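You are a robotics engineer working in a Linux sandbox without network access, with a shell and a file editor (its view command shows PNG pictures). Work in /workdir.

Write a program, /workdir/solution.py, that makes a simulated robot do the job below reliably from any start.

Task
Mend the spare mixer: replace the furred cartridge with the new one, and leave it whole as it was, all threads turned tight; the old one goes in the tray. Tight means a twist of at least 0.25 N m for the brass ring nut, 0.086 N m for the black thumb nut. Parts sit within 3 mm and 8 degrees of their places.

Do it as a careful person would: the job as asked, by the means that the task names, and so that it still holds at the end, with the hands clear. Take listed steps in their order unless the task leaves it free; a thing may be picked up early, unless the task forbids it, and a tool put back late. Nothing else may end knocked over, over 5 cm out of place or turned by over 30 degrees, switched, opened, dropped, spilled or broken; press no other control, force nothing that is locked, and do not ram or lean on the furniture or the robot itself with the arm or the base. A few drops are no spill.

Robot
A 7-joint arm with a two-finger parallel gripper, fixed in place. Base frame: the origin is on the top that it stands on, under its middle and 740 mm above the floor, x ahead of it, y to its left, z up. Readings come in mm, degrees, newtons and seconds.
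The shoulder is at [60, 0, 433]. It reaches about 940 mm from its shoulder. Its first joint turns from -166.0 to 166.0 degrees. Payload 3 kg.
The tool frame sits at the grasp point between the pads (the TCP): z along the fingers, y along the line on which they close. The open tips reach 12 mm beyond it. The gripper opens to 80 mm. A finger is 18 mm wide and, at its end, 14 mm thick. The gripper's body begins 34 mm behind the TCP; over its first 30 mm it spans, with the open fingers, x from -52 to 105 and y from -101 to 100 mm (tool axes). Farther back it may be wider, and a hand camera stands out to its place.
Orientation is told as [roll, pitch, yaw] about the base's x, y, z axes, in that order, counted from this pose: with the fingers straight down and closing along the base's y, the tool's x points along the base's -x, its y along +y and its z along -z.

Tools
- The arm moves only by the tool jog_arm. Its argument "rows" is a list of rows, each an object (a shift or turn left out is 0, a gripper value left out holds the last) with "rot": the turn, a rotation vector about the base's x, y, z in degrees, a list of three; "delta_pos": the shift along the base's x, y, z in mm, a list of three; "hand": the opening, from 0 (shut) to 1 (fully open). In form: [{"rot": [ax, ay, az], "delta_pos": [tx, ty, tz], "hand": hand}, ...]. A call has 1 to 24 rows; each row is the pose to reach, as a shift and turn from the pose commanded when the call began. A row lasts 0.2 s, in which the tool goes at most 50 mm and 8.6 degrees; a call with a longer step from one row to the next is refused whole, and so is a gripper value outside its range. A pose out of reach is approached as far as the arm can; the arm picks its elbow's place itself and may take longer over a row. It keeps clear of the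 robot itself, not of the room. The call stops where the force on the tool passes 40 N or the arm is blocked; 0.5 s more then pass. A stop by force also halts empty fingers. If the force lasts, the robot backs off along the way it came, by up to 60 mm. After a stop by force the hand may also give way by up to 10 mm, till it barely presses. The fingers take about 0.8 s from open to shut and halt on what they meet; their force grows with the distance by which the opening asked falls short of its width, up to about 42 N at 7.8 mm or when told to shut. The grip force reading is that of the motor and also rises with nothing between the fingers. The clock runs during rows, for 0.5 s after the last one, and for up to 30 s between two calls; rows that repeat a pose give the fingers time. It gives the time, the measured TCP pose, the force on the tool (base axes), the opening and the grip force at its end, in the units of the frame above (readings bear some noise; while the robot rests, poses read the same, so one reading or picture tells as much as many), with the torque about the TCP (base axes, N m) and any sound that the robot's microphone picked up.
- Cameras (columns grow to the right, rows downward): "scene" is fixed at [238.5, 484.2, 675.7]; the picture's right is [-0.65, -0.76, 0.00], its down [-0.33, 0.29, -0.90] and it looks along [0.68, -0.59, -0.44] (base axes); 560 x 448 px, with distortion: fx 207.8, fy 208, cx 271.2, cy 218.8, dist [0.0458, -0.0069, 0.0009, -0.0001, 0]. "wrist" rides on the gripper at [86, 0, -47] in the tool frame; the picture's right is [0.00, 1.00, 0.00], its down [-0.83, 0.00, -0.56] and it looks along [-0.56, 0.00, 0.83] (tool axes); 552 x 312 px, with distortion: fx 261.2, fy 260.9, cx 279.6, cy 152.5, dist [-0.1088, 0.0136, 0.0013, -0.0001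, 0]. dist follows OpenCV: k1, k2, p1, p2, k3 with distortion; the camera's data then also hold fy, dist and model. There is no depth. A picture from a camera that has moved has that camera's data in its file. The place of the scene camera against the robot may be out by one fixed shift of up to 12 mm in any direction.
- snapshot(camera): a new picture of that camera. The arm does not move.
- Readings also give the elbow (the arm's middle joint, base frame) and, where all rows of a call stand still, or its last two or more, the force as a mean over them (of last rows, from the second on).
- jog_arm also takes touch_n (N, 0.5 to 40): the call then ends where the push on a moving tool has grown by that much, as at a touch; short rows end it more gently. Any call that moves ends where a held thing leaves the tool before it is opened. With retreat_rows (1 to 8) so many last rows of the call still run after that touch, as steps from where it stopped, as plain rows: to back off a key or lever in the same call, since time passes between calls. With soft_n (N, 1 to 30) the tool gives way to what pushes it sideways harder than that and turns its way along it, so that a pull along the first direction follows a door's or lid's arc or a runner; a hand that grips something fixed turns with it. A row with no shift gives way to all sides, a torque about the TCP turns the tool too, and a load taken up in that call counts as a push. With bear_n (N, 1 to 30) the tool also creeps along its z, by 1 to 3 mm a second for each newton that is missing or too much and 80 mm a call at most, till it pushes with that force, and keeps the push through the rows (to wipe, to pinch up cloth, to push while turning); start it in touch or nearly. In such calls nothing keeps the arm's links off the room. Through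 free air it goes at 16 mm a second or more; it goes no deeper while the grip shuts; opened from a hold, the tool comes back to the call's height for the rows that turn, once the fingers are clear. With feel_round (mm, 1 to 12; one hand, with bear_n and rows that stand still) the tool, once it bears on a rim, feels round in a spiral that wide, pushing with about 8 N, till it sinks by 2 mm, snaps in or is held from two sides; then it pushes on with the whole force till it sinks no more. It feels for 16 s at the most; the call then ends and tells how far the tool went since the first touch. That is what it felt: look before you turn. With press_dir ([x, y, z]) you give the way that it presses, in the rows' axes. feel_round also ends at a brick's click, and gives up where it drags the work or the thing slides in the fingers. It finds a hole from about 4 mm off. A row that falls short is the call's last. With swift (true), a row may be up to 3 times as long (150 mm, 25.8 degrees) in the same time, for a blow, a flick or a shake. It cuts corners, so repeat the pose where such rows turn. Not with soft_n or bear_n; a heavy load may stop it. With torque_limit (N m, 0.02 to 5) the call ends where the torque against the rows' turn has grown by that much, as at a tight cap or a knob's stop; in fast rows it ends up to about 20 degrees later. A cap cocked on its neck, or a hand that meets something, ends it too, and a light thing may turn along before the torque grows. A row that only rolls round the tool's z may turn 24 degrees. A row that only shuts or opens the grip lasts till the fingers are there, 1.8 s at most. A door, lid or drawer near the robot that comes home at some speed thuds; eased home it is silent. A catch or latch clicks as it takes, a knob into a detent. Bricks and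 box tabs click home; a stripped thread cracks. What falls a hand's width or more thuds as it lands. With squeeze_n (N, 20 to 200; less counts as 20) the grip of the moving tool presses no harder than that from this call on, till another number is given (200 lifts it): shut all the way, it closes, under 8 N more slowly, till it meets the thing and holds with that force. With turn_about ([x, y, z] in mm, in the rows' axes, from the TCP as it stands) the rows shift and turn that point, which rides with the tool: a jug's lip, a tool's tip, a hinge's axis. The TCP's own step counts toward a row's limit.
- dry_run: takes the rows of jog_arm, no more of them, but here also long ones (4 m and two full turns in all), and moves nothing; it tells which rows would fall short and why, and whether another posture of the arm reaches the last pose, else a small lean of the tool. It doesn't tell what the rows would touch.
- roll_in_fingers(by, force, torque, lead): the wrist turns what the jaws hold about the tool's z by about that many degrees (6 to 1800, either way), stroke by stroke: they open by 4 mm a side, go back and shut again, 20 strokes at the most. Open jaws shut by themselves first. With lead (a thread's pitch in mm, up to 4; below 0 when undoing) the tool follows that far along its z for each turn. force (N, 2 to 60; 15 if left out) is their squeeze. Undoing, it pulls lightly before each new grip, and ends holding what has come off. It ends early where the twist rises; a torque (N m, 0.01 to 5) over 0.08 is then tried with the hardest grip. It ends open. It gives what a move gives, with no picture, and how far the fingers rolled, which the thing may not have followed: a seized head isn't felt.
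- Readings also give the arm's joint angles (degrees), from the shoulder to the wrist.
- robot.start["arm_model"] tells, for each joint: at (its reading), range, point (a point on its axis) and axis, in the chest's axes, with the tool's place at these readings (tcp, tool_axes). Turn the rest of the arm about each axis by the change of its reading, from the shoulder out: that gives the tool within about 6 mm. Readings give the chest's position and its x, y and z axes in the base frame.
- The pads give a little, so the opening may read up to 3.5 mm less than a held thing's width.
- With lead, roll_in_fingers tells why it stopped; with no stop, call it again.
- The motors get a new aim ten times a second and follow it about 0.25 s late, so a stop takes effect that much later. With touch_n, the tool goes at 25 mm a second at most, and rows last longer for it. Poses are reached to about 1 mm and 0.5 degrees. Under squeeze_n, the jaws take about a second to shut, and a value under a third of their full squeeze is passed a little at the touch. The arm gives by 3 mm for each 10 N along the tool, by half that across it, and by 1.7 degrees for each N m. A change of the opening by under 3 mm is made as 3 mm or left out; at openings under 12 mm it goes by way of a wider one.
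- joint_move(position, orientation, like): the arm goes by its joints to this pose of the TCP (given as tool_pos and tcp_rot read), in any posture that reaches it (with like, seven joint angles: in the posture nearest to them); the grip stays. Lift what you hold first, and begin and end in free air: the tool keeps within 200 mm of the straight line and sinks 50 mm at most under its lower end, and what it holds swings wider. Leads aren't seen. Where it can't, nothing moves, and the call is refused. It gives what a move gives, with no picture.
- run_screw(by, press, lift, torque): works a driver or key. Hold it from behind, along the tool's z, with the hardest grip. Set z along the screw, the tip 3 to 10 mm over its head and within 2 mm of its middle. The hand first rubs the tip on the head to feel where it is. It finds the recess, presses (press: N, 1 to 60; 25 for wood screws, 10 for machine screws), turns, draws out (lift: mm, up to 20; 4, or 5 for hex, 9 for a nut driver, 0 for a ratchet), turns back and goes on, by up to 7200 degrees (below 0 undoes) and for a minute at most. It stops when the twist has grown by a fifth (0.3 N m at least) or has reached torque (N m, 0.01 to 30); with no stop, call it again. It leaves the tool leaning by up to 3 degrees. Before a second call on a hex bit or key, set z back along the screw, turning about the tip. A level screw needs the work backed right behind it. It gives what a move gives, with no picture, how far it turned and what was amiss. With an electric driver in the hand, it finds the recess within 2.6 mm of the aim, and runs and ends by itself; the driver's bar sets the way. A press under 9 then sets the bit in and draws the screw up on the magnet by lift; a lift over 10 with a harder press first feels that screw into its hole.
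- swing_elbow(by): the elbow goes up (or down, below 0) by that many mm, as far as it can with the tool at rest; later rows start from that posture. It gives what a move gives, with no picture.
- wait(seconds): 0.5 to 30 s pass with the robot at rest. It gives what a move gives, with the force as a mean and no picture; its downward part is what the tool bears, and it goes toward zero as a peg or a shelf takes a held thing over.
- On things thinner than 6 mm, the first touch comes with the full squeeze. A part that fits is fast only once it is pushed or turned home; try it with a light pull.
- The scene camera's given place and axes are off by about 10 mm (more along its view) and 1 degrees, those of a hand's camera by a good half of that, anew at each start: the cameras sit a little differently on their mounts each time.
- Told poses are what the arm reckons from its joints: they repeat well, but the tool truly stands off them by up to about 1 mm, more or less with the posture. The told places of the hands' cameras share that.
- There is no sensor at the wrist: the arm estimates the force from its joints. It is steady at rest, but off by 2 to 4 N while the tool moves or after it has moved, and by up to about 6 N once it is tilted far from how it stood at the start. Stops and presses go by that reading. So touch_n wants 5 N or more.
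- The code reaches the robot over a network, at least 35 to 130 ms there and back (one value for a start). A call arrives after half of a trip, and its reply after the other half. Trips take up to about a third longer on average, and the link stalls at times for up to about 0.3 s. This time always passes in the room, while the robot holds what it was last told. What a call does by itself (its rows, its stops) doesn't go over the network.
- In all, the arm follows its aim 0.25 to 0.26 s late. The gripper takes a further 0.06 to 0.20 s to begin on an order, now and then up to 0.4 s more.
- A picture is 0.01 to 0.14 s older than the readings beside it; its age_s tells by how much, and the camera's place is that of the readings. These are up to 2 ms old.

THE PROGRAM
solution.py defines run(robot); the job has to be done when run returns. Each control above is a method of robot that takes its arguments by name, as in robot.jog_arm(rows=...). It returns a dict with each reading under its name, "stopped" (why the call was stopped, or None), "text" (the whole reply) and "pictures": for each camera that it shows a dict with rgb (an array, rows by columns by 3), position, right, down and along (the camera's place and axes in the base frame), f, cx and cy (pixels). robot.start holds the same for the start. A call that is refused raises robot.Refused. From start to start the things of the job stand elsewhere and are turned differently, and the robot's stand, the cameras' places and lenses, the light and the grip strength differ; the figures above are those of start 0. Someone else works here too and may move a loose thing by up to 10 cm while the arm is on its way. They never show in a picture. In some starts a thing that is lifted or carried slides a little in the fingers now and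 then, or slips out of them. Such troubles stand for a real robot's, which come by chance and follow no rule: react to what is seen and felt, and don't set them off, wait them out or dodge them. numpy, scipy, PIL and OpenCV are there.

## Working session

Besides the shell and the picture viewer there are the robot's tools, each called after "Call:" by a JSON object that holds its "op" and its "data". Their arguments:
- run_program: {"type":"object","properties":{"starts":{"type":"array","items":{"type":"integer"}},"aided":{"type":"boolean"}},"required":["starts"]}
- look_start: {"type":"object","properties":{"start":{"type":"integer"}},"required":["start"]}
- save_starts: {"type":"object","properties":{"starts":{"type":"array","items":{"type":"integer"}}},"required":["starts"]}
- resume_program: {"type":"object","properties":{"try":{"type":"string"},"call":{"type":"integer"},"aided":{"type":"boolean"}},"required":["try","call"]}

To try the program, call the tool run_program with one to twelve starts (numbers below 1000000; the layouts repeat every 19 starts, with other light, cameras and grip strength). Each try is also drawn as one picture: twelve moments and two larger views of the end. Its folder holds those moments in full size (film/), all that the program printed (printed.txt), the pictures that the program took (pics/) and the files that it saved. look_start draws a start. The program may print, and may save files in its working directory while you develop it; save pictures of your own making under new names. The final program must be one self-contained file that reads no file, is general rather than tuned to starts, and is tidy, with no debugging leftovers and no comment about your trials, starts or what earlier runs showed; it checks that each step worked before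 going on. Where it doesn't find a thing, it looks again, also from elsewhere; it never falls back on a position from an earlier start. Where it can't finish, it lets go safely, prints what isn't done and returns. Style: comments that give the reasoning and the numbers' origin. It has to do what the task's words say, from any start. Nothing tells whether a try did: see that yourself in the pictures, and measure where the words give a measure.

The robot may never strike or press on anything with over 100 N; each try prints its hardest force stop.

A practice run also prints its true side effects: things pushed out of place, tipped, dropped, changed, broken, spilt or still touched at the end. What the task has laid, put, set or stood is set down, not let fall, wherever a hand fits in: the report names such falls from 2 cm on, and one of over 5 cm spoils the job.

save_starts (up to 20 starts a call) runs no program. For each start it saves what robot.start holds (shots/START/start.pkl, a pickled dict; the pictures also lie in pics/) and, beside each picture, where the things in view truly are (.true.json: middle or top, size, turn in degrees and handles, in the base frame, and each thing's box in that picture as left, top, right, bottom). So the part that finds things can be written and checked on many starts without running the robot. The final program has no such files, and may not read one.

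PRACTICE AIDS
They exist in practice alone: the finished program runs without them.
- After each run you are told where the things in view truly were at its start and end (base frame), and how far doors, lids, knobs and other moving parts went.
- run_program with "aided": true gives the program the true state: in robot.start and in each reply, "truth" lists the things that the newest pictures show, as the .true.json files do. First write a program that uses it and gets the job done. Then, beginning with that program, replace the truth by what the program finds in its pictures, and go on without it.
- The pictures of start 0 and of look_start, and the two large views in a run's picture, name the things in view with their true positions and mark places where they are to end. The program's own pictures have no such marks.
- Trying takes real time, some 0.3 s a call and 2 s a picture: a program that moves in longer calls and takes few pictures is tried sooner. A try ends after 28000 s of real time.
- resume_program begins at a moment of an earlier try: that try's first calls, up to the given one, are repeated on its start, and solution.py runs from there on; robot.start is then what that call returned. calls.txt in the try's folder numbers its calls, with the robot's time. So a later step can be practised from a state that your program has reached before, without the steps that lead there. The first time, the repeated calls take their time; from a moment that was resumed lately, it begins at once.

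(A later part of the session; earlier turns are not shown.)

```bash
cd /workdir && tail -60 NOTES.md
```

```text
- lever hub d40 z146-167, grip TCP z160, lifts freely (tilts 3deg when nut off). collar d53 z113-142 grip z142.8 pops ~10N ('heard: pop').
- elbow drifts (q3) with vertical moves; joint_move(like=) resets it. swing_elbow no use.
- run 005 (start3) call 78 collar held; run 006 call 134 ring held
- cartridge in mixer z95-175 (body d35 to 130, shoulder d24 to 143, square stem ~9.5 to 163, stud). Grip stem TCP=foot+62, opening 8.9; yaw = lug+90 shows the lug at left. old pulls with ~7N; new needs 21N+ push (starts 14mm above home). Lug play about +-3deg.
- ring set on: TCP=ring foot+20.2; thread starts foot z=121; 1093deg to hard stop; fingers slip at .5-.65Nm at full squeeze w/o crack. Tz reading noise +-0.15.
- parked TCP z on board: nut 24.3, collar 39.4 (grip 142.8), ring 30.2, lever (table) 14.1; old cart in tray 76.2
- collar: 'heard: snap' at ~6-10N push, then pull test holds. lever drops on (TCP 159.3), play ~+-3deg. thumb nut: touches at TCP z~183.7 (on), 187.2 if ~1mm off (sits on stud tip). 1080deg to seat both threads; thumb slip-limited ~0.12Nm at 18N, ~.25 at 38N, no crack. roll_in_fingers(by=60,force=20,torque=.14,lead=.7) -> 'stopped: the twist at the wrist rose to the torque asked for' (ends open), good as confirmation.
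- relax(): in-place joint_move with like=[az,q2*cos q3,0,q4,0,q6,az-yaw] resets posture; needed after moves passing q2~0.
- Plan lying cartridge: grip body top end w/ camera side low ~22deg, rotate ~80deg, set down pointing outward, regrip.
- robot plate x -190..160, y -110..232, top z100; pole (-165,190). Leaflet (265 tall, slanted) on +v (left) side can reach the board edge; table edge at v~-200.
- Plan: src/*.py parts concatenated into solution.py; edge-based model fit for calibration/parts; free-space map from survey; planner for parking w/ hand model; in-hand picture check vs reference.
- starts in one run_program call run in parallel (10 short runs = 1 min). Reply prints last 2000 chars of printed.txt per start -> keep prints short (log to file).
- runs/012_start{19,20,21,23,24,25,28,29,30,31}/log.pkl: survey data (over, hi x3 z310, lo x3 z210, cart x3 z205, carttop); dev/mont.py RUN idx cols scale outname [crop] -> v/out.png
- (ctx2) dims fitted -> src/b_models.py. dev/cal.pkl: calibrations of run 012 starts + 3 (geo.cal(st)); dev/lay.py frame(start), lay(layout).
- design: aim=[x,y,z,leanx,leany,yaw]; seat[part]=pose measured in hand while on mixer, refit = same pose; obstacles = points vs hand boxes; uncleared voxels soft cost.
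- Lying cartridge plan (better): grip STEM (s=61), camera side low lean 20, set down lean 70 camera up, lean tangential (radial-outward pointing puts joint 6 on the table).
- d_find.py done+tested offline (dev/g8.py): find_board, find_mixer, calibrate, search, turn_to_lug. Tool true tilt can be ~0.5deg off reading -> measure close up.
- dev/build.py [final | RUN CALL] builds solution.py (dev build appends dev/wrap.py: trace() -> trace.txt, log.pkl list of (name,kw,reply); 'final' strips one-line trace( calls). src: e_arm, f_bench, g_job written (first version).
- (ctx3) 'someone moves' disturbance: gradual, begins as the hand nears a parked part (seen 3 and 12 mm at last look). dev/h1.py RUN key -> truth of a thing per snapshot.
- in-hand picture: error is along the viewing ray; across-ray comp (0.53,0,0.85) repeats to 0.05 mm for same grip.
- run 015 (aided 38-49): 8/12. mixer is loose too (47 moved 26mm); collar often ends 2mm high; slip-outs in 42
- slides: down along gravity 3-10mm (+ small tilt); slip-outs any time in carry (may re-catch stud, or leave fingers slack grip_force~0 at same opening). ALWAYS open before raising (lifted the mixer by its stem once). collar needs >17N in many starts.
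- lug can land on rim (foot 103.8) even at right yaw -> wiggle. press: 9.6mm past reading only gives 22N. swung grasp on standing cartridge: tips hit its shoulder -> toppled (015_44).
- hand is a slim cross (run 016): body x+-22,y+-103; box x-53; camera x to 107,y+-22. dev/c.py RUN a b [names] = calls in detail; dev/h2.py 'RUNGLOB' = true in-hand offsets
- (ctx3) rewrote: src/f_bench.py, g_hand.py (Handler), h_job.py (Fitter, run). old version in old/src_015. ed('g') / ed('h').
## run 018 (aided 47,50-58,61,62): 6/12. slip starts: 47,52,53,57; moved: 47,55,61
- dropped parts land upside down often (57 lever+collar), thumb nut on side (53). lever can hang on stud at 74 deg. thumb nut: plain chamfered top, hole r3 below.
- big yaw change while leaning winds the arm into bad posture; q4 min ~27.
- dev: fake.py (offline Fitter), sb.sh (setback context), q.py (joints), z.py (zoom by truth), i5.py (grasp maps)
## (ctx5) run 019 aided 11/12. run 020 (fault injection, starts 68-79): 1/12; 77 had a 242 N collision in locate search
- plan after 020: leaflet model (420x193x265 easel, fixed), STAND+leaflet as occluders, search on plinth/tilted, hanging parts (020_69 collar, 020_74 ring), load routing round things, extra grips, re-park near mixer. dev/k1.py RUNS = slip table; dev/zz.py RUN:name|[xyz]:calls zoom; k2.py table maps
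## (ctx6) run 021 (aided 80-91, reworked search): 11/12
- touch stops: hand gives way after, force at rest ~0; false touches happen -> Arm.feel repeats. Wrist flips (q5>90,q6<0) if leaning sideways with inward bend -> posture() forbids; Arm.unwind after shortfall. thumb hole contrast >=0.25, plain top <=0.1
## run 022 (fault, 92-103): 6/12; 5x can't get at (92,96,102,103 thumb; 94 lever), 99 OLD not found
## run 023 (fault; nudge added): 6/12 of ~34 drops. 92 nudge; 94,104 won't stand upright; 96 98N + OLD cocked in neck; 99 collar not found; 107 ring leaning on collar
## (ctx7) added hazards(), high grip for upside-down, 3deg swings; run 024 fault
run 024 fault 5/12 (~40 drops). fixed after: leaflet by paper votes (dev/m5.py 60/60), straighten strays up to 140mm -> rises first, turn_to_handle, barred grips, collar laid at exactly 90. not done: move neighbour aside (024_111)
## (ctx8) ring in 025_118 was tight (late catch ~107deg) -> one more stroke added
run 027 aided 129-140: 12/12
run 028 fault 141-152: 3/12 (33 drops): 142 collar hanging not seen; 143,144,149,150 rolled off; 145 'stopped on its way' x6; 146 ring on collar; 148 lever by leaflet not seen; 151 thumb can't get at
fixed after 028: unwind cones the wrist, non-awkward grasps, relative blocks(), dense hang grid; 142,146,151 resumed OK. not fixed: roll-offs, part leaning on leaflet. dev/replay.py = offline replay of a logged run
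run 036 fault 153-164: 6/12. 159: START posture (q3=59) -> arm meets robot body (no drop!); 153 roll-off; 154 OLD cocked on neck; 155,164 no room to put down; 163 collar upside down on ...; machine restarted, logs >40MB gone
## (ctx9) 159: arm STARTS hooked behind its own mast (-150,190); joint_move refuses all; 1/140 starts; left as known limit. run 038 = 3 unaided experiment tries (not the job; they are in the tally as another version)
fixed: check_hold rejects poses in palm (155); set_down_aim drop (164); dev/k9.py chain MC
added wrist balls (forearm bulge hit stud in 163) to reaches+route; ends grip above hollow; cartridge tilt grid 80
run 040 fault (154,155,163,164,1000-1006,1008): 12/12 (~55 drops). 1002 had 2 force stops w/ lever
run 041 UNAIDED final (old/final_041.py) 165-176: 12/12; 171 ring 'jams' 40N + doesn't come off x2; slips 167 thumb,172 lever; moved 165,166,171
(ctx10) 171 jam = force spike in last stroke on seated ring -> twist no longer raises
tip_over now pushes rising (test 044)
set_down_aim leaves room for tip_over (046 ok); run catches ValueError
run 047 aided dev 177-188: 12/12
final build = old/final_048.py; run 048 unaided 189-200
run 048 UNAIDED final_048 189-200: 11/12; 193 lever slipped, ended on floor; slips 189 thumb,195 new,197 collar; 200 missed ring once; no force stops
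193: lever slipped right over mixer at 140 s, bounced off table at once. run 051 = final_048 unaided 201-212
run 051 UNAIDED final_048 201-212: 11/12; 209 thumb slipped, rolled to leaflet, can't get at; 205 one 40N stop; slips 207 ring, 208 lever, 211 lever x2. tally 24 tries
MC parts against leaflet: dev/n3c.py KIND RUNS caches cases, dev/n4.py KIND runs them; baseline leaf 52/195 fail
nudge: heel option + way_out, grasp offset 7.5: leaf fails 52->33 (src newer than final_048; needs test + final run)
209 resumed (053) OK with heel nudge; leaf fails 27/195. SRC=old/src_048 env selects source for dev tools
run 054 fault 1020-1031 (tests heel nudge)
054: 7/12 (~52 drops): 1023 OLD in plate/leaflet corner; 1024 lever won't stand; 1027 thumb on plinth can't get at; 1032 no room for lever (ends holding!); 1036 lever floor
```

```bash
cd /workdir && cp solution.py old/final_057.py && rm -rf old/src_057 && cp -r src old/src_057 && sed -n 1130,1700p solution.py
```

```text
    @staticmethod
    def gap(aim, obstacles, opening, load=()):
        """The least gap between the obstacles and the hand with its fingers and the blocks of its load."""
        tool = pose_of(aim)
        near = tool.into(obstacles[np.sum((obstacles - tool.out(-100 * Z)) ** 2, 1) < 230 ** 2])
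        return min(block.distance(near) for block in (*HAND, *finger_solids(opening), *load))

    def room(self, aim, *others):
        """That gap, or the one under the hand's body if it is less."""
        return min(self.under_hand(aim), self.gap(aim, *others))


# ------------------------------------------------------------------ handling

GAP = 20.0              # kept to anything else on the way; a part may slide 10 mm down in the fingers
PLAY = 16.0             # by which the fingers open wider than a part
CLEAR = 215.0           # a height of the TCP at which the empty hand passes over the mixer
NUDGES = 70, 45, 24     # lengths of a push; the longest takes a part from the middle of the plinth over its side
SURE = 0.42             # of a likeness: a thing in view gives 0.55 or more, a wrong fit about 0.3
TRIES = 6


class Handler:
    """Finds loose things, takes them up and puts them down."""

    def __init__(self, robot):
        self.robot = robot
        self.arm = Arm(robot)
        self.bench = None
        self.camera = None      # a view of the hand camera, for working out what others would show
        self.held = None        # the held part's pose in the tool frame
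        self.taken_at = None    # the aim at which it was gripped
        self.missed = None      # the thing that wasn't where it should be

    # ---- looking

    def look_down(self, point, yaw, height=450):
        """A picture from high over a point. Leaning by 34 degrees points the camera straight down."""
        arm, outward = self.arm, towards(heading(point - SHOULDER))
        point = SHOULDER + np.clip(apart(point, SHOULDER), 350, 650) * outward
        aim = aim_at(at_height(point, height) + 45 * towards(yaw), easiest(yaw, point), 34 * towards(yaw + 90))
        arm.go(raised(arm.aim, max(0, min(330, height) - arm.aim[2])))
        arm.go(aim, rest=1, opening=WIDE)
        return arm.look()

    def look_round(self, points, turns):
        """Pictures from these points with the wrist at these angles from its middle."""
        views = []
        for point, angle in zip(points, turns):
            self.arm.go(aim_at(point, easy_yaw(point) + angle), rest=1)
            self.arm.straighten(lambda aim: aim[2] - CLEAR + GAP)
            views.append(self.arm.look())
        return views

    def survey(self):
        """Find the mixer, the true place of the hand camera, the table's extent and what stands on it."""
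        arm, pictures = self.arm, self.robot.start["pictures"]
        wide = [View(pictures["scene"]), View(pictures["wrist"], arm.pose, opening=arm.opening)]
        for bearing in heading(arm.pose.p - SHOULDER) + np.array([0, -40, 40, 0]):
            board = find_board(wide)
            if board:
                across = min((board.yaw - 90, board.yaw + 90), key=lambda yaw: abs(wrap(yaw - easy_yaw(board.p))))
                views = [self.look_down(board.p, across)]
                wide += views
                board = find_board(views)
            if board:
                arm.grey = views[0].grey = board_grey(views[0], board)
                views += self.look_round(board.out([(x, 0, 300) for x in (-70, 0, 70)]), (120, 0, -120))
                mixer, score = find_mixer(views, board)
                if score > 0.55:
                    views += self.look_round([mixer.out(Z * CLEAR)] * 3, (-120, 0, 120))
                    mixer, _ = calibrate(views, mixer, [BOARD] + WHOLE, (5, 3, 2, 2))
                    arm.mount, self.camera, self.bench = views[0].mount, views[0], Bench(mixer, views)
                    for part in (TRAY, NEW):
                        self.bench.note(part, (self.sight(part, views[0]) or [self.locate(part)])[0])
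                    return
            wide.append(self.look_down(SHOULDER + 480 * towards(bearing), bearing + 90))
        raise Trouble("the mixer is nowhere to be seen")

    def sight(self, part, view):
        """The part's likeliest poses in one picture, if there are any."""
        found = search(view, part, self.bench.ground(view, part), self.bench.things(part))
        return [pose for like, pose in found[:3] if like > SURE]

    def look_at(self, part, point, sides):
        """A near picture of a point of a part, from a side that isn't yet in sides; None if there is no such."""
        bench, view = self.bench, copy.copy(self.camera)
        obstacles, others = bench.hazards(), bench.things(part)
        options = []
        for angle, height, back, aside in itertools.product(range(-135, 136, 45), (110, 150, 200, 260),
                                                            (10, 60, 120, 200, -40), (0, -70, 70, -140, 140)):
            yaw = easy_yaw(point) + angle
            aim = aim_at(upright(point, yaw).out([-back, aside, height]), yaw)
            ray = pose_of(aim).out(view.mount.p) - point
            if all(abs(wrap(heading(ray) - side)) > 55 for side in sides):
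                options.append((height + abs(back - 10) + abs(aside) + abs(yaw - self.arm.aim[5]) / 10, aim))
        best, choice = np.inf, None
        for cost, aim in itertools.takewhile(lambda option: option[0] < best, sorted(options, key=first)):
            view.tool = pose_of(aim)
            if view.sees(point + circle(part.span)).all():
                cost += 600 * np.mean(~view.sees(point + circle(part.radius), others))
                if cost < best and bench.room(aim, obstacles, WIDE) > GAP and self.reaches(aim):
                    best, choice = cost, aim
        if choice is None:
            return None
        sides.append(heading(pose_of(choice).out(view.mount.p) - point))
        self.travel(choice, WIDE)
        return self.arm.look()

    def examine(self, part, point):
        """The pose of a part near this point on which near pictures from two sides agree, or None."""
        views, guesses, sides = [], [], []
        others = self.bench.things(part)

        def likes(pose):
            return np.array([likeness(view, part, fit_pose([view], part.shape, pose, (2, 2), others=others)[0], others)
                             for view in views])

        while len(sides) < (4 if views else 2):
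            view = self.look_at(part, point, sides)
            if not view:
                return None
            guesses += [guess for guess in self.sight(part, view) if apart(guess.p, point) < 200]
            if not guesses:
                continue
            views.append(view)
            pose = max((fit_pose(views, part.shape, guess, (10, 7, 5, 3, 2, 2), (5, 5, 5), (3, 3, 6), others)[0]
                        for guess in guesses), key=lambda fit: likes(fit).sum())
            if len(views) > 1:
                pose = best_attitude(views, part, pose, others)
                pose = turn_to_handle(views, pose, others) if part is LEVER else pose
            point, pose = pose.out(part.middle), self.grounded(part, pose, views)
            sure = np.sum(likes(pose) > SURE) >= 2
            if LUG in part.solids and pose.tilt < 45:
                pose = turn_to_lug(views, pose)
            if part is THUMB_NUT:
                pose = turn_to_hole(views, pose, others) or (pose if len(sides) == 4 else None)
            if sure and pose:
                return pose
        return None

    def grounded(self, part, pose, views):
        """The nearest pose that rests squarely on the ground, unless the pictures speak against it."""
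        others, middle, hinge = self.bench.things(part), pose.out(part.middle), np.cross(pose.R[:, 2], Z)
        square = turn(hinge * ((pose.tilt + 45) % 90 - 45) / max(np.linalg.norm(hinge), 1e-9)) @ pose.R
        rest = part.resting(square, at_height(middle, np.nan_to_num(self.bench.level(middle, part))))
        rest, score = fit_pose(views, part.shape, rest, (4, 2, 2), *FLAT, others)
        _, free = fit_pose(views, part.shape, pose, (2,), *FLAT, others)
        needed = max(0.5, free - 0.2) if part is LEVER or self.bench.props_up(part, pose) else SURE
        return rest if score > min(free, needed) and not sunk_in(part, rest, others) else pose

    def locate(self, part):
        """Find a thing: first near its last known place, then from over the whole bench."""
        bench = self.bench
        last = bench.where[part].out(part.middle) if part in bench.where else bench.board.p
        last = at_height(last, np.nan_to_num(bench.level(last, part)) + 15)
        # The hand can't go low while it isn't known where the mixer is.
        pose = None if part is MIXER else self.examine(part, last)
        corners = bench.board.out([(-110, -110, 0), (190, -110, 0), (190, 110, 0), (-110, 110, 0)])
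        for spot, height in ((last, 300), *((corner, 320) for corner in corners), (bench.board.p, 450)):
            if pose:
                break
            with contextlib.suppress(Setback):
                guesses = self.sight(part, self.look_down(spot, easy_yaw(spot), height))
                while guesses and not pose:
                    bench.note(part, guesses[0])
                    pose = self.examine(part, guesses[0].out(part.middle))
                    guesses = [guess for guess in guesses if apart(guess.p, guesses[0].p) > 50]
        if not pose:
            raise Trouble(f"the {part.name} is nowhere to be seen")
        bench.note(part, pose)
        return pose

    def confirm(self, part):
        """Check in a picture from here that a thing is where it should be. Gives its exact pose."""
        arm, bench, view = self.arm, self.bench, self.arm.look()
        others = bench.things(part) + ([(arm.holding.solids, arm.pose @ self.held)] if arm.holding else [])
        pose = bench.where[part]
        if np.abs(arm.aim[3:5]).max() < 5 and pose.tilt < 5:
            pose, score = fit_pose([view], part.shape, pose, (6, 4, 2, 2), *FLAT, others)
        else:   # a flat view or an unsure height leave it open how far off the thing is
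            pose, score = fit_pose([view], part.shape, pose, (6, 4, 2, 2), (3, 3, 0.1), (1, 1, 1), others,
                                   axes=view.camera.R)
            pose = Pose(at_height(pose.p, bench.where[part].p[2]), bench.where[part].R)
        if score < SURE:
            self.missed = part
            raise Setback(f"the {part.name} isn't where it was")
        return pose

    def check_hold(self):
        """See how the part sits in the fingers. Tells whether it has at most slid straight down.

        From this close the picture is about 1 mm off, and more along its line of sight, so
        small changes and those that don't make for a clearly better fit are not believed.
        """
        part, view = self.arm.holding, self.arm.look()
        pose, axes = view.tool @ self.held, view.tool.R
        if view.sees(pose.out(part.bulk)).mean() < 0.3:     # held crosswise, it is behind the fingers
            return True
        slid, score = max((fit_pose([view], part.shape, Pose(-Z * slide) @ pose, (6, 4, 2, 2), (0.02, 0.02, 2),
                                    (0.02, 0.02, 0.5)) for slide in range(-9, 28, 3)), key=second)
        swings = range(-12, 13, 12) if score > 0.6 else range(-84, 85, 12)
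        fits = (fit_pose([view], part.shape, view.tool @ Pose(Z * slide, turn(Y * swing)) @ self.held,
                         (8, 5, 3, 2), (3, 0.3, 3), (0.5, 5, 0.5), axes=axes)
                for slide in (0, 5, 10) for swing in swings)
        free, best = max(fits, key=lambda fit: fit[1] - PALM.holds(view.tool.into(fit[0].out(part.points))).any())
        shift = free.out(part.middle) - pose.out(part.middle)
        askew = best > score + 0.12 and (np.hypot(*shift[:2]) > 2.5 or (pose.inverse() @ free).tilt > 5)
        if max(score, best) < SURE:
            return False
        if askew or abs(slid.p[2] - pose.p[2]) > 1.8:
            self.held = view.tool.inverse() @ (free if askew else slid)
        return not askew

    # ---- getting about

    def load(self):
        """Boxes round the held part's solids, in the tool frame."""
        part = self.arm.holding
        corners = [solid.edges(1e3 * X, 5)[0] for solid in part.solids] if part else []
        return [Block(points.min(0), points.max(0), pose=self.held) for points in corners]

    @staticmethod
    def hang(aim, load):
        """How far the fingertips or their load reach below the TCP."""
        return max([12] + [-np.min(block.corners @ pose_of(aim).R[2]) for block in load])

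    def wrist_room(self, aim):
        """The least gap round the wrist and the forearm at an aim; nan out of reach."""
        if not (posture := self.arm.joints.posture(aim)):
            return np.nan
        balls = self.arm.joints.wrist(posture)
        return min(cdist(balls, self.bench.obstacles()).min(), balls[:, 2].min() - BOARD_TOP - GAP) - WRIST

    def reaches(self, aim):
        """Whether the arm gets there with its wrist well clear."""
        return (not any(apart(aim, bar) < 40 and abs(aim[5] - bar[5]) < 45 for bar in self.arm.barred)
                and all(self.wrist_room(stop) > GAP for stop in (aim, backed(aim, 55))))

    def route(self, aim, opening):
        """Aims from over the hand to over this one. A load is kept as low as it can be, so that it can't fall far."""
        arm, load = self.arm, self.load()
        obstacles = self.bench.obstacles(arm.holding) if load else self.bench.hazards()
        points = self.bench.carrying_way(arm.holding, arm.aim, aim) if load else np.array([arm.aim, aim])
        done = np.cumsum([0] + [apart(a, b) + 1e-6 for a, b in zip(points, points[1:])])
        # The hand turns on the middle of the way. Turning far while it leans would wind the wrist to its stops.
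        stages, hands = done[-1] * np.array([0, 0.3, 0.7, 1]), np.array([arm.aim, arm.aim, aim, aim])
        hands[1:3, 3:5] *= abs(aim[5] - arm.aim[5]) <= 45
        marks = np.union1d(done, stages)
        corners = np.column_stack([np.interp(marks, done, values) for values in points.T[:2]]
                                  + [np.interp(marks, stages, values) for values in hands.T[2:]])
        way = [arm.aim]
        for a, b in zip(corners, corners[1:]):
            steps = max(apart(a, b) / (20 if load else 35), np.linalg.norm((a - b)[3:]) / 7.4)
            way += list(np.linspace(a, b, int(np.ceil(steps)) + 1)[1:])
        way = np.array(way)
        for stop in way:
            floor = max((min if load else max)(arm.aim[2], aim[2]), BOARD_TOP + GAP + self.hang(stop, load))
            stop[2] = max(floor, 400)
            while stop[2] > floor and (room := self.bench.room(stop, obstacles, opening, load)) > GAP:
                stop[2] = max(floor, stop[2] - np.clip(room - GAP, 5, 50))
            while self.wrist_room(stop) < GAP:
                stop[2] += 10
< truncated lines 264-310 >
... 1.5, (point[2] - 12) * (pose.tilt < 45))
        fingers = [Block(*np.sort([(-9, side * (width / 2 + 3), -30), (9, side * (width / 2 + 20), 12)], axis=0))
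                   for side in (-1, 1)]
        for yaw, swing in itertools.product(yaws, range(-45, 64, 3)):
            aim = aim_at(point, easiest(yaw, point), swing * towards(yaw + 90))
            aim = raised(aim, max(0, floor - pose_of(aim).out([(-9, 0, 12), (9, 0, 12)])[:, 2].min()))
            ledge = max(0, 1 - bench.under_fingers(aim, width + PLAY))      # like the board's edge
            aim = raised(aim, ledge)
            if ledge > 11 or bench.under_hand(aim) < 2.5:
                continue
            tool, gap = pose_of(aim), bench.gap(aim, obstacles, width + PLAY)
            if gap > 2 and all(block.distance(tool.into(own)) > 0 for block in (*fingers, PALM)):
                tilt, _ = self.righting(part, tool.inverse() @ pose)
                wound = abs(aim[5] - easy_yaw(point) + 20)
                yield (2 * tilt + 0.3 * abs(swing) + 0.02 * wound - 25 * self.ready(part, aim)
                       + 5 * ledge - 2 * min(gap, 12), aim)

    def gets_to(self, aim, opening, obstacles):
        """Whether the hand can come down to an aim, wide open till it is near."""
        way = ((aim, opening), (backed(aim, 25), opening), (backed(aim, 55), WIDE), (raised(backed(aim, 55), 40), WIDE))
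        return all(self.bench.room(stop, obstacles, width) > 2 for stop, width in way) and self.reaches(aim)

    def grasp(self, part):
        """The best aim for taking a part as it lies and its width there, or None.

        Next to something else it may be taken with the side of the pads, which reach 9 mm from their middle.
        """
        obstacles = self.bench.obstacles(part)
        for (point, yaws, width), off in itertools.product(grips(part, self.bench.where[part]), (0, 5, 7.5)):
            point = point + off * towards(self.bench.way_out(part))
            aims = (aim for _, aim in sorted(self.grasp_options(part, point, yaws, width), key=first)
                    if self.gets_to(aim, width + PLAY, obstacles))
            if best := list(itertools.islice(aims, 8)):
                return min(best, key=self.arm.joints.awkward), width
        return None

    def nudge(self, part):
        """The first and last aim of the best push with one open finger that gets a part more room, or None.

        The hand may swing as for a grip, and heel over onto that finger, which lifts its body out of a narrow gap.
        """
        bench, pose = self.bench, self.bench.where[part]
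        obstacles, bulk, middle = bench.obstacles(part), pose.out(part.bulk), pose.out(part.middle)
        floor = np.fmax(bulk[:, 2].min(), bench.level(middle))
        hands = [(6 * abs(aside) + angle % 90 + abs(swing) / 3 + heel / 2, aside, angle, swing, heel, side)
                 for aside in (0, -1, 1) for angle in range(0, 360, 45) for swing in (-32, -20, -10, -3, 20, 33, 45)
                 for heel in (0, 30) for side in (-1, 1)]
        options = []
        for bearing, length in itertools.product(bench.way_out(part) + np.arange(0, 360, 15), NUDGES):
            push = length * towards(bearing)
            end = middle + push
            if bench.inland(end) >= min(50, bench.inland(middle)) and not bench.blocks(part, push):
                freedom = cdist([end[:2]], obstacles[:, :2]).min() + length
                # Along the leaflet, the way out leads away from the mixer and, above all, from the robot's plate.
                freedom += min(apart(end, bench.mixer.p), 300) / 4 + min(STAND[0].distance([end]), 300) / 3
                options += [(cost - freedom, push, *hand) for cost, *hand in hands]
        for _, push, aside, angle, swing, heel, side in sorted(options, key=first):
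            track = upright(at_height(middle, floor + 4 + abs(swing) / 10 + heel / 6), heading(push))
            tip = track.out([track.into(bulk)[:, 0].min() - 14, aside * (part.radius / 2 + 5), 0])
            yaw = easiest(track.yaw + angle, tip)
            aim = aim_at(tip, yaw, swing * towards(yaw + 90) - side * heel * towards(yaw))
            aim[:3] -= pose_of(aim).R @ [0, side * (WIDE / 2 + 7), 12]
            way = np.linspace(aim, aim + aim_at(push, 0), 6)
            if (all(bench.room(stop, obstacles, WIDE) > 1.5 and bench.under_fingers(stop, WIDE) > 1.5 for stop in way)
                    and self.gets_to(aim, WIDE, bench.obstacles()) and self.gets_to(way[-1], WIDE, obstacles)):
                return aim, way[-1]
        return None

    def get_at(self, part):
        """The best grasp of a part, which is first pushed to where there is one."""
        for _ in range(TRIES):
            if grasp := self.grasp(part):
                return grasp
            if not (push := self.nudge(part)):
                break
            self.travel(backed(push[0], 55), WIDE)
            if self.arm.feel(push[0], step=4) < 3:
                self.arm.feel(push[1], step=4)
            else:
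                self.arm.barred.append(push[0])
            self.arm.go(backed(self.arm.aim, 55), step=15)
            self.locate(part)
        raise Setback(f"the hand can't get at the {part.name}")

    @staticmethod
    def righting(part, held):
        """The least tilt with which a part held like this can be put down, and the hand's swing for it."""
        swings = np.arange(-72, 73, 2)
        ups = (turn(np.outer(swings, Y)) @ DOWN)[:, 2].T
        tilts = np.degrees(np.arccos(np.clip(held.R[:, 2] @ ups, -1, 1)))
        clear = (HAND_CORNERS @ ups).min(0) > (held.out(part.points) @ ups).min(0) + 4
        # What can't be stood up at once is laid squarely on its side; else it may rock back over.
        costs = np.where((tilts > 55) & (part is not LEVER), 90 + np.abs(tilts - 90), tilts)
        return min(zip(costs[clear], swings[clear]), key=lambda option: option[0] + abs(option[1]) / 5)

    def close_on(self, part, aim, width):
        """Go the last bit to an aim, stopping at any touch, and shut the fingers on the part."""
        arm = self.arm
        arm.settle(arm.aim)
        if arm.feel(aim, step=4, force=8) > 2.5:
            raise Setback(f"the fingers met something over the {part.name}")
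        arm.shut(part, width)
        self.held, self.taken_at = arm.pose.inverse() @ self.bench.where[part], aim
        self.held.p[1] -= self.held.out(part.middle)[1]     # the fingers centre it

    def pick(self, part):
        """Take up a loose part, keeping it in view on the way down."""
        arm, bench = self.arm, self.bench
        aim, width = self.get_at(part)
        self.travel(backed(aim, 55), WIDE)
        for distance, opening in ((40, WIDE), (30, width + PLAY)):
            shift = self.confirm(part) @ bench.where[part].inverse()
            bench.note(part, shift @ bench.where[part])
            aim = aim_of(shift @ pose_of(aim), aim[5])
            arm.go(backed(aim, distance), opening=opening)
        try:
            self.close_on(part, aim, width)
        except Setback:
            arm.barred.append(aim)
            raise
        if not arm.go(backed(arm.aim, 40), step=10):
            raise Setback(f"the {part.name} is caught on something")

    def free_spots(self):
        """(cost, spot) for parking a part: near the mixer, yet with room all round for the hand and for rolling."""
        bench, found = self.bench, []
        spots = bench.board.out([(x, y, 0) for x in range(-235, 320, 15) for y in range(-180, 241, 15)])
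        for spot, level, inland in zip(spots, bench.levels(spots), bench.inland(spots)):
            way, reach = apart(spot, bench.mixer.p), apart(spot, SHOULDER)
            lacks = [130 - inland, 160 - STAND[0].distance([spot]), 170 - way, abs(reach - 510) - 140]
            if level in (0, BOARD_TOP) and 310 < reach < 720:
                found.append((way / 10 + np.maximum(0, lacks).sum() / 3, at_height(spot, level)))
        return found

    def set_down_aim(self, spots, margin, tips):
        """The aim that stands the held part on the best of these (cost, spot) that leaves room, or None.

        The ground has to be even for margin round its foot. tips are angles by which the
        hand may lean outward to reach farther.
        """
        bench, part, width = self.bench, self.arm.holding, self.arm.width
        obstacles, load = bench.obstacles(part), self.load()
        tilt, swing = self.righting(part, self.held)
        # A lever that lands on its tip will lie down backward from there. That takes room, and so does tipping over.
        lead = 55 * self.nose_down(aim_at((0, 0, 0), 0, swing * Y))
        margin = 45 if lead or self.by_its_ends() else margin
        pushes = (0, WIDE) if self.by_its_ends() else (0,)
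        rim = circle(part.radius + margin)
        spots = [(cost, spot) for cost, spot in spots if np.all(bench.levels(spot + rim) == spot[2])]
        yaws = [(abs(angle) / 10, self.yaw_to_fit(self.held) + angle) for angle in range(-180, 180, 30)]
        options = [(cost + turned + abs(wrap(yaw - easy_yaw(spot) + 20)) / 30 + 2 * tip, spot, yaw, tip)
                   for cost, spot in spots for turned, yaw in yaws for tip in tips]
        best, aim = np.inf, None
        for cost, spot, yaw, tip in sorted(options, key=first):
            if cost > best:
                break
            lean = swing * towards(yaw + 90) - tip * towards(heading(spot - SHOULDER) + 90)
            attitude = pose_of(aim_at(spot, yaw, lean)).R @ self.held.R
            rest = part.resting(attitude, spot + lead * at_height(attitude[:, 2], 0))
            option = aim_of(rest @ self.held.inverse(), easy_yaw(spot))
            drop = max(0, -bench.under_fingers(option, WIDE))       # where the fingertips land first
            option = raised(option, drop)
            near = pose_of(option).into(obstacles[np.abs(obstacles - spot).max(1) < 150])
            gap = min(*(bench.gap(option - aim_at(by * attitude[:, 2], 0), obstacles, width + PLAY) for by in pushes),
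                      *(block.distance(near) * 8 / margin for block in load))
            cost += 2 * max(0, GAP - gap) + 5 * drop
            if cost < best and swing:       # the next grip will be straight, or lean the other way if it still lies
                again = aim_at(option[:3], option[5], -0.3 * option[3:5] * (tilt > 45))
                cost += 40 * (not self.gets_to(again, WIDE, obstacles))
            elif cost < best and self.overwound(self.held):     # or it will be from the other side
                cost += 40 * (not self.gets_to(aim_at(option[:3], easiest(yaw + 180, spot)), WIDE, obstacles))
            if (cost < best and gap > 6 and drop < 9 and bench.under_hand(option) > 3
                    and self.reaches(option) and not self.arm.joints.awkward(option)
                    and all(bench.gap(raised(option, by), obstacles, width, load) > 6 for by in range(30, 160, 25))):
                best, aim = cost, option
        return aim

    def by_its_ends(self):
        """Whether the held part's axis runs from finger to finger, so that no swing of the hand can right it."""
        return abs(self.held.R[1, 2]) > 0.8

    def nose_down(self, aim):
        """Whether the hand holds the lever, and so that at this aim it would land on its tip."""
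        return self.arm.holding is LEVER and (pose_of(aim) @ self.held).R[2, 0] < -0.3

    def lay_flat(self):
        """Roll the lever down over its tip, on which it has landed. It turns in the fingers as they straighten."""
        arm, start = self.arm, self.arm.aim
        pose = arm.pose @ self.held
        tip = min(pose.out(LEVER.points), key=lambda point: point[2])
        hinge = np.cross(pose.R[:, 2], Z)
        hinge *= pose.tilt / np.linalg.norm(hinge)
        arc = [aim_at(tip + turn(hinge * share) @ (start[:3] - tip) - Z, start[5], start[3:5] * max(0, 1 - 2 * share))
               for share in np.linspace(0, 1, 30)]
        arm.follow([stop for stop in arc if stop[2] > tip[2] + 24])
        arm.go(aim_at(at_height(arm.aim, tip[2] + 13), start[5]), step=2)
        self.held = arm.pose.inverse() @ LEVER.resting(turn(hinge) @ pose.R, at_height(arm.aim, tip[2]))

    def put_down(self, spots, margin=8, tips=(0,), into=None):
        """Stand the held part on one of these spots, going by touch for the last bit, and let go."""
        arm, bench, part = self.arm, self.bench, self.arm.holding
        for _ in range(2):
            aim = self.set_down_aim(spots, margin, tips)
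            if aim is None and into:
                raise Trouble(f"the hand can't reach into the {into.name}")
            if aim is None:         # it goes back to where it lay, to be taken another way
                aim = self.taken_at
                arm.barred.append(aim)
            self.travel(raised(aim, 45))
            if self.check_hold():
                break
        if into and apart(self.confirm(into).p, bench.where[into].p) > 2 * margin:
            self.missed = into
            raise Setback(f"the {into.name} has been moved")
        arm.feel(raised(aim, -2), step=2, force=6)
        if self.nose_down(aim):
            self.lay_flat()
        pose = arm.pose @ self.held
        middle = pose.out(part.middle)
        attitude = turn(Z * pose.yaw) if pose.tilt < 20 else pose.R
        bench.note(part, part.resting(attitude, at_height(middle, bench.level(middle))))
        if self.by_its_ends():
            self.tip_over(part)
        self.let_go()
        arm.open(WIDE)

    def tip_over(self, part):
        """Open the fingers and, with one of them against its top, tip the part over onto its foot.

        The finger rises as it pushes. Otherwise its friction would hold the part down, and that would only slide.
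        """
        arm, pose = self.arm, self.bench.where[part]
        push, half = -towards(heading(pose.R[:, 2])), part.middle[2]
        start = aim_at(at_height(arm.aim, pose.out(part.middle)[2] + part.radius / 4 + 12), arm.aim[5])
        arm.open(WIDE)
        for leg in (0 * push, push * (WIDE / 2 - half - 2), push * (WIDE / 2 + 2 * half) + Z * 0.8 * part.radius):
            if arm.feel(start + aim_at(leg, 0), step=4) > 3:
                break

    def let_go(self):
        """Open the fingers and draw them off what they held."""
        arm, self.held = self.arm, None
        arm.open(max(arm.opening, arm.width + PLAY))
        arm.go(backed(arm.aim, 50), step=15)


# ------------------------------------------------------------------- the job

STROKE = 240.0          # of the wrist's 328 degrees
THREAD = 1100.0         # both nuts go three turns and a little from catching to tight
PITCH = {THUMB_NUT: 0.7, RING_NUT: 1.5}
TIGHT = {THUMB_NUT: 0.086, RING_NUT: 0.25}
PUSH = 31.0             # push fits take up to 25 N, and the force reading is up to 4 N off


class Fitter(Handler):
    """The work on the mixer."""

    def __init__(self, robot):
        super().__init__(robot)
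        self.felt = []
```

Call:
{"op": "run_program", "data": {"starts": [213,214,215,216,217,218,219,220,221,222,223,224]}}

```text
start 213: the program ran to its end; ended at 832 s after 474 calls; force stops 0; side effects: none; picture: runs/057_start213/film.png
truly, at the start (base frame, mm): new cartridge middle [397.0, 558.0, 19.0], turned -89.0 degrees; chrome tap lever middle [240.0, 403.0, 161.0], turned 90.0 degrees; chrome collar middle [240.0, 370.0, 127.0], turned 90.0 degrees; black thumb nut middle [240.0, 370.0, 174.0], turned 90.0 degrees; tray top [240.0, 645.0, 14.0], turned 90.0 degrees; tap leaflet middle [-163.0, 448.0, 133.0], turned 95.0 degrees; spare mixer middle [240.0, 401.0, 67.0], turned 90.0 degrees
truly, at the end (base frame, mm): chrome tap lever middle [241.0, 404.0, 161.0], turned 89.0 degrees; chrome collar middle [240.0, 370.0, 127.0], turned 92.0 degrees; black thumb nut middle [240.0, 370.0, 174.0], turned -177.0 degrees; furred cartridge middle [236.0, 648.0, 54.0], turned 90.0 degrees; tray top [240.0, 645.0, 14.0], turned 90.0 degrees; spare mixer middle [240.0, 401.0, 67.0], turned 90.0 degrees; tap parts board middle [240.0, 400.0, 5.0], turned 90.0 degrees; tray middle [240.0, 645.0, 24.0], turned 90.0 degrees
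The mixer is mended.

start 214: the program ran to its end; ended at 751 s after 426 calls; force stops 0; side effects: none; picture: runs/057_start214/film.png
truly, at the start (base frame, mm): new cartridge middle [244.0, 440.0, 50.0], turned 68.0 degrees; chrome tap lever middle [340.0, 453.0, 161.0], turned 90.0 degrees; chrome collar middle [340.0, 420.0, 127.0], turned 90.0 degrees; black thumb nut middle [340.0, 420.0, 174.0], turned 90.0 degrees; tray top [340.0, 695.0, 14.0], turned 90.0 degrees; tap leaflet middle [-21.0, 458.0, 133.0], turned 72.0 degrees; spare mixer middle [340.0, 451.0, 67.0], turned 90.0 degrees; tap parts board middle [340.0, 450.0, 5.0], turned 90.0 degrees
truly, at the end (base frame, mm): chrome tap lever middle [340.0, 453.0, 161.0], turned 90.0 degrees; chrome collar middle [340.0, 420.0, 127.0], turned 90.0 degrees; black thumb nut middle [340.0, 420.0, 174.0], turned -150.0 degrees; furred cartridge middle [339.0, 697.0, 54.0], turned 91.0 degrees; tray top [340.0, 695.0, 14.0], turned 90.0 degrees; spare mixer middle [340.0, 451.0, 67.0], turned 90.0 degrees; tap parts board middle [340.0, 450.0, 5.0], turned 90.0 degrees; tray middle [340.0, 695.0, 24.0], turned 90.0 degrees; tap leaflet middle [-21.0, 458.0, 133.0], turned 72.0 degrees
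The mixer is mended.

start 215: the program ran to its end; ended at 702 s after 413 calls; force stops 0; side effects: none; picture: runs/057_start215/film.png
truly, at the start (base frame, mm): new cartridge middle [345.0, 637.0, 50.0], turned 27.0 degrees; chrome tap lever middle [340.0, 503.0, 161.0], turned 90.0 degrees; chrome collar middle [340.0, 470.0, 127.0], turned 90.0 degrees; black thumb nut middle [340.0, 470.0, 174.0], turned 90.0 degrees; tray top [340.0, 745.0, 14.0], turned 90.0 degrees
truly, at the end (base frame, mm): chrome tap lever middle [340.0, 504.0, 161.0], turned 91.0 degrees; chrome collar middle [340.0, 470.0, 127.0], turned 90.0 degrees; black thumb nut middle [340.0, 470.0, 174.0], turned -159.0 degrees; furred cartridge middle [328.0, 739.0, 54.0], turned 90.0 degrees; tray top [340.0, 745.0, 14.0], turned 90.0 degrees; spare mixer middle [340.0, 501.0, 67.0], turned 90.0 degrees; tap parts board middle [340.0, 500.0, 5.0], turned 90.0 degrees; tap leaflet middle [65.0, 443.0, 133.0], turned 94.0 degrees; tray middle [340.0, 745.0, 24.0], turned 90.0 degrees
The mixer is mended.

start 216: the program ran to its end; ended at 704 s after 421 calls; force stops 0; side effects: none; picture: runs/057_start216/film.png
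truly, at the start (base frame, mm): new cartridge middle [252.0, 637.0, 50.0], turned 29.0 degrees; chrome tap lever middle [190.0, 503.0, 161.0], turned 90.0 degrees; chrome collar middle [190.0, 470.0, 127.0], turned 90.0 degrees; black thumb nut middle [190.0, 470.0, 174.0], turned 90.0 degrees; tray top [190.0, 745.0, 14.0], turned 90.0 degrees; spare mixer middle [190.0, 501.0, 67.0], turned 90.0 degrees; tap parts board middle [190.0, 500.0, 5.0], turned 90.0 degrees
truly, at the end (base frame, mm): chrome tap lever middle [190.0, 504.0, 161.0], turned 90.0 degrees; chrome collar middle [190.0, 470.0, 127.0], turned 90.0 degrees; black thumb nut middle [190.0, 470.0, 174.0], turned -174.0 degrees; furred cartridge middle [191.0, 746.0, 54.0], turned 90.0 degrees; tray top [190.0, 745.0, 14.0], turned 90.0 degrees; spare mixer middle [190.0, 501.0, 67.0], turned 90.0 degrees; tap parts board middle [190.0, 500.0, 5.0], turned 90.0 degrees; tray middle [190.0, 745.0, 24.0], turned 90.0 degrees
The mixer is mended.

start 217: the program ran to its end; ended at 702 s after 426 calls; force stops 0; side effects: none; picture: runs/057_start217/film.png
truly, at the start (base frame, mm): new cartridge middle [471.0, 541.0, 40.0], turned 86.0 degrees; chrome tap lever middle [340.0, 453.0, 161.0], turned 90.0 degrees; chrome collar middle [340.0, 420.0, 127.0], turned 90.0 degrees; black thumb nut middle [340.0, 420.0, 174.0], turned 90.0 degrees; tray top [340.0, 695.0, 14.0], turned 90.0 degrees; tap leaflet middle [1.0, 563.0, 133.0], turned 82.0 degrees
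truly, at the end (base frame, mm): chrome tap lever middle [340.0, 454.0, 161.0], turned 91.0 degrees; chrome collar middle [340.0, 420.0, 127.0], turned 90.0 degrees; black thumb nut middle [340.0, 420.0, 174.0], turned 163.0 degrees; furred cartridge middle [340.0, 695.0, 54.0], turned 90.0 degrees; tray top [340.0, 695.0, 14.0], turned 90.0 degrees; spare mixer middle [340.0, 451.0, 67.0], turned 90.0 degrees; tap parts board middle [340.0, 450.0, 5.0], turned 90.0 degrees; tray middle [340.0, 695.0, 24.0], turned 90.0 degrees; tap leaflet middle [1.0, 563.0, 133.0], turned 82.0 degrees
Setback: the thumb nut isn't where it was.
The mixer is mended.

start 218: the program ran to its end; ended at 747 s after 418 calls; force stops 0; side effects: none; picture: runs/057_start218/film.png
truly, at the start (base frame, mm): new cartridge middle [137.0, 584.0, 50.0], turned -155.0 degrees; chrome tap lever middle [140.0, 453.0, 161.0], turned 90.0 degrees; chrome collar middle [140.0, 420.0, 127.0], turned 90.0 degrees; black thumb nut middle [140.0, 420.0, 174.0], turned 90.0 degrees; tray top [140.0, 695.0, 14.0], turned 90.0 degrees; spare mixer middle [140.0, 451.0, 67.0], turned 90.0 degrees; tap parts board middle [140.0, 450.0, 5.0], turned 90.0 degrees
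truly, at the end (base frame, mm): chrome tap lever middle [140.0, 454.0, 161.0], turned 90.0 degrees; chrome collar middle [140.0, 420.0, 127.0], turned 90.0 degrees; black thumb nut middle [140.0, 420.0, 174.0], turned 104.0 degrees; furred cartridge middle [139.0, 697.0, 54.0], turned 60.0 degrees; tray top [140.0, 695.0, 14.0], turned 90.0 degrees; spare mixer middle [140.0, 452.0, 67.0], turned 90.0 degrees; tap parts board middle [140.0, 450.0, 5.0], turned 90.0 degrees; tray middle [140.0, 695.0, 24.0], turned 90.0 degrees; tap leaflet middle [-243.0, 429.0, 133.0], turned 75.0 degrees
The mixer is mended.

start 219: the program ran to its end; ended at 696 s after 415 calls; force stops 0; side effects: none; picture: runs/057_start219/film.png
truly, at the start (base frame, mm): new cartridge middle [722.0, 277.0, 40.0], turned 62.0 degrees; chrome tap lever middle [490.0, 222.0, 161.0], turned 45.0 degrees; chrome collar middle [467.0, 198.0, 127.0], turned 45.0 degrees; black thumb nut middle [467.0, 198.0, 174.0], turned 45.0 degrees; tray top [661.0, 393.0, 14.0], turned 45.0 degrees
truly, at the end (base frame, mm): chrome tap lever middle [490.0, 223.0, 161.0], turned 45.0 degrees; chrome collar middle [466.0, 198.0, 127.0], turned 45.0 degrees; black thumb nut middle [466.0, 198.0, 174.0], turned -144.0 degrees; furred cartridge middle [661.0, 394.0, 54.0], turned 45.0 degrees; tray top [661.0, 393.0, 14.0], turned 45.0 degrees; spare mixer middle [489.0, 220.0, 67.0], turned 45.0 degrees; tap parts board middle [488.0, 219.0, 5.0], turned 45.0 degrees; tap leaflet middle [258.0, 314.0, 133.0], turned 54.0 degrees; tray middle [661.0, 393.0, 24.0], turned 45.0 degrees
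The mixer is mended.

start 220: the program ran to its end; ended at 723 s after 421 calls; force stops 0; side effects: none; picture: runs/057_start220/film.png
truly, at the start (base frame, mm): new cartridge middle [510.0, 317.0, 50.0], turned 62.0 degrees; chrome tap lever middle [349.0, 292.0, 161.0], turned 45.0 degrees; chrome collar middle [325.0, 269.0, 127.0], turned 45.0 degrees; black thumb nut middle [325.0, 269.0, 174.0], turned 45.0 degrees; tray top [520.0, 463.0, 14.0], turned 45.0 degrees; spare mixer middle [347.0, 291.0, 67.0], turned 45.0 degrees; tap parts board middle [346.0, 290.0, 5.0], turned 45.0 degrees; tap leaflet middle [60.0, 449.0, 133.0], turned 44.0 degrees; tray middle [520.0, 463.0, 24.0], turned 45.0 degrees
truly, at the end (base frame, mm): chrome tap lever middle [350.0, 292.0, 161.0], turned 45.0 degrees; chrome collar middle [325.0, 268.0, 127.0], turned 47.0 degrees; black thumb nut middle [325.0, 268.0, 174.0], turned 128.0 degrees; furred cartridge middle [520.0, 467.0, 54.0], turned 45.0 degrees; tray top [520.0, 463.0, 14.0], turned 45.0 degrees; spare mixer middle [347.0, 291.0, 67.0], turned 45.0 degrees; tap parts board middle [346.0, 290.0, 5.0], turned 45.0 degrees; tap leaflet middle [60.0, 449.0, 133.0], turned 44.0 degrees; tray middle [520.0, 463.0, 24.0], turned 45.0 degrees
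The mixer is mended.

start 221: the program ran to its end; ended at 801 s after 439 calls; force stops 1, the hardest at 40 N; side effects: none; picture: runs/057_start221/film.png
truly, at the start (base frame, mm): new cartridge middle [439.0, 595.0, 16.0], turned 86.0 degrees; chrome tap lever middle [290.0, 453.0, 161.0], turned 90.0 degrees; chrome collar middle [290.0, 420.0, 127.0], turned 90.0 degrees; black thumb nut middle [290.0, 420.0, 174.0], turned 90.0 degrees; tray top [310.0, 694.0, 14.0], turned -23.0 degrees; spare mixer middle [290.0, 451.0, 67.0], turned 90.0 degrees; tap parts board middle [290.0, 450.0, 5.0], turned 90.0 degrees
truly, at the end (base frame, mm): chrome tap lever middle [292.0, 454.0, 161.0], turned 87.0 degrees; chrome collar middle [290.0, 420.0, 127.0], turned 90.0 degrees; black thumb nut middle [290.0, 420.0, 174.0], turned -150.0 degrees; furred cartridge middle [309.0, 695.0, 54.0], turned 90.0 degrees; tray top [310.0, 694.0, 14.0], turned -23.0 degrees; spare mixer middle [290.0, 451.0, 67.0], turned 90.0 degrees; tap parts board middle [290.0, 450.0, 5.0], turned 90.0 degrees; tray middle [310.0, 694.0, 24.0], turned -23.0 degrees
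The mixer is mended.

start 222: the program ran to its end; ended at 873 s after 503 calls; force stops 0; side effects: none; picture: runs/057_start222/film.png
truly, at the start (base frame, mm): new cartridge middle [571.0, 394.0, 40.0], turned -156.0 degrees; chrome tap lever middle [349.0, 363.0, 161.0], turned 45.0 degrees; chrome collar middle [325.0, 339.0, 127.0], turned 45.0 degrees; black thumb nut middle [325.0, 339.0, 174.0], turned 45.0 degrees; tray top [520.0, 534.0, 14.0], turned 45.0 degrees; spare mixer middle [347.0, 362.0, 67.0], turned 45.0 degrees; tap parts board middle [346.0, 361.0, 5.0], turned 45.0 degrees
truly, at the end (base frame, mm): chrome tap lever middle [350.0, 363.0, 161.0], turned 44.0 degrees; chrome collar middle [325.0, 339.0, 127.0], turned 45.0 degrees; black thumb nut middle [325.0, 339.0, 174.0], turned -85.0 degrees; furred cartridge middle [520.0, 533.0, 54.0], turned 45.0 degrees; tray top [520.0, 534.0, 14.0], turned 45.0 degrees; spare mixer middle [347.0, 361.0, 67.0], turned 45.0 degrees; tap parts board middle [346.0, 361.0, 5.0], turned 45.0 degrees; tray middle [520.0, 534.0, 24.0], turned 45.0 degrees
Setback: the thumb nut has slipped out of the fingers.
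Setback: the new cartridge has slipped out of the fingers.
The mixer is mended.

start 223: the program ran to its end; ended at 1562 s after 567 calls; force stops 0; side effects: none; picture: runs/057_start223/film.png
truly, at the start (base frame, mm): new cartridge middle [681.0, 216.0, 50.0], turned 105.0 degrees; chrome tap lever middle [526.0, 186.0, 161.0], turned 45.0 degrees; chrome collar middle [502.0, 163.0, 127.0], turned 45.0 degrees; black thumb nut middle [502.0, 163.0, 174.0], turned 45.0 degrees; tray top [696.0, 357.0, 14.0], turned 45.0 degrees; tap leaflet middle [238.0, 439.0, 133.0], turned 59.0 degrees
truly, at the end (base frame, mm): new cartridge middle [504.0, 164.0, 135.0], turned 45.0 degrees; chrome tap lever middle [684.0, 288.0, 38.0], turned 39.0 degrees; chrome collar middle [502.0, 163.0, 127.0], turned 45.0 degrees; black thumb nut middle [432.0, 8.0, 17.0], turned 22.0 degrees; furred cartridge middle [696.0, 358.0, 54.0], turned 45.0 degrees; tray top [697.0, 357.0, 14.0], turned 45.0 degrees; tray middle [697.0, 357.0, 24.0], turned 45.0 degrees; spare mixer middle [525.0, 185.0, 67.0], turned 45.0 degrees; tap parts board middle [523.0, 184.0, 5.0], turned 45.0 degrees
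Setback: the ring nut has slipped out of the fingers.
Setback: the lever has slipped out of the fingers.
Setback: the lever isn't where it was.
Setback: the lever isn't where it was.
Setback: the lever isn't where it was.
Setback: the lever isn't where it was.
Setback: the lever isn't where it was.
Stopped, since 6 tries with the lever have failed. Not done: lever fitted, thumb nut fitted

start 224: the program ran to its end; ended at 701 s after 416 calls; force stops 0; side effects: none; picture: runs/057_start224/film.png
truly, at the start (base frame, mm): new cartridge middle [678.0, 136.0, 50.0], turned -9.0 degrees; chrome tap lever middle [526.0, 116.0, 161.0], turned 45.0 degrees; chrome collar middle [502.0, 92.0, 127.0], turned 45.0 degrees; black thumb nut middle [502.0, 92.0, 174.0], turned 45.0 degrees; tray top [697.0, 286.0, 14.0], turned 45.0 degrees
truly, at the end (base frame, mm): chrome tap lever middle [526.0, 115.0, 161.0], turned 44.0 degrees; chrome collar middle [502.0, 92.0, 127.0], turned 45.0 degrees; black thumb nut middle [502.0, 92.0, 174.0], turned 177.0 degrees; furred cartridge middle [696.0, 287.0, 54.0], turned 45.0 degrees; tray top [696.0, 286.0, 14.0], turned 45.0 degrees; spare mixer middle [524.0, 114.0, 67.0], turned 45.0 degrees; tap parts board middle [523.0, 113.0, 5.0], turned 45.0 degrees; tray middle [696.0, 286.0, 24.0], turned 45.0 degrees; tap leaflet middle [288.0, 371.0, 133.0], turned 21.0 degrees
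The mixer is mended.
```

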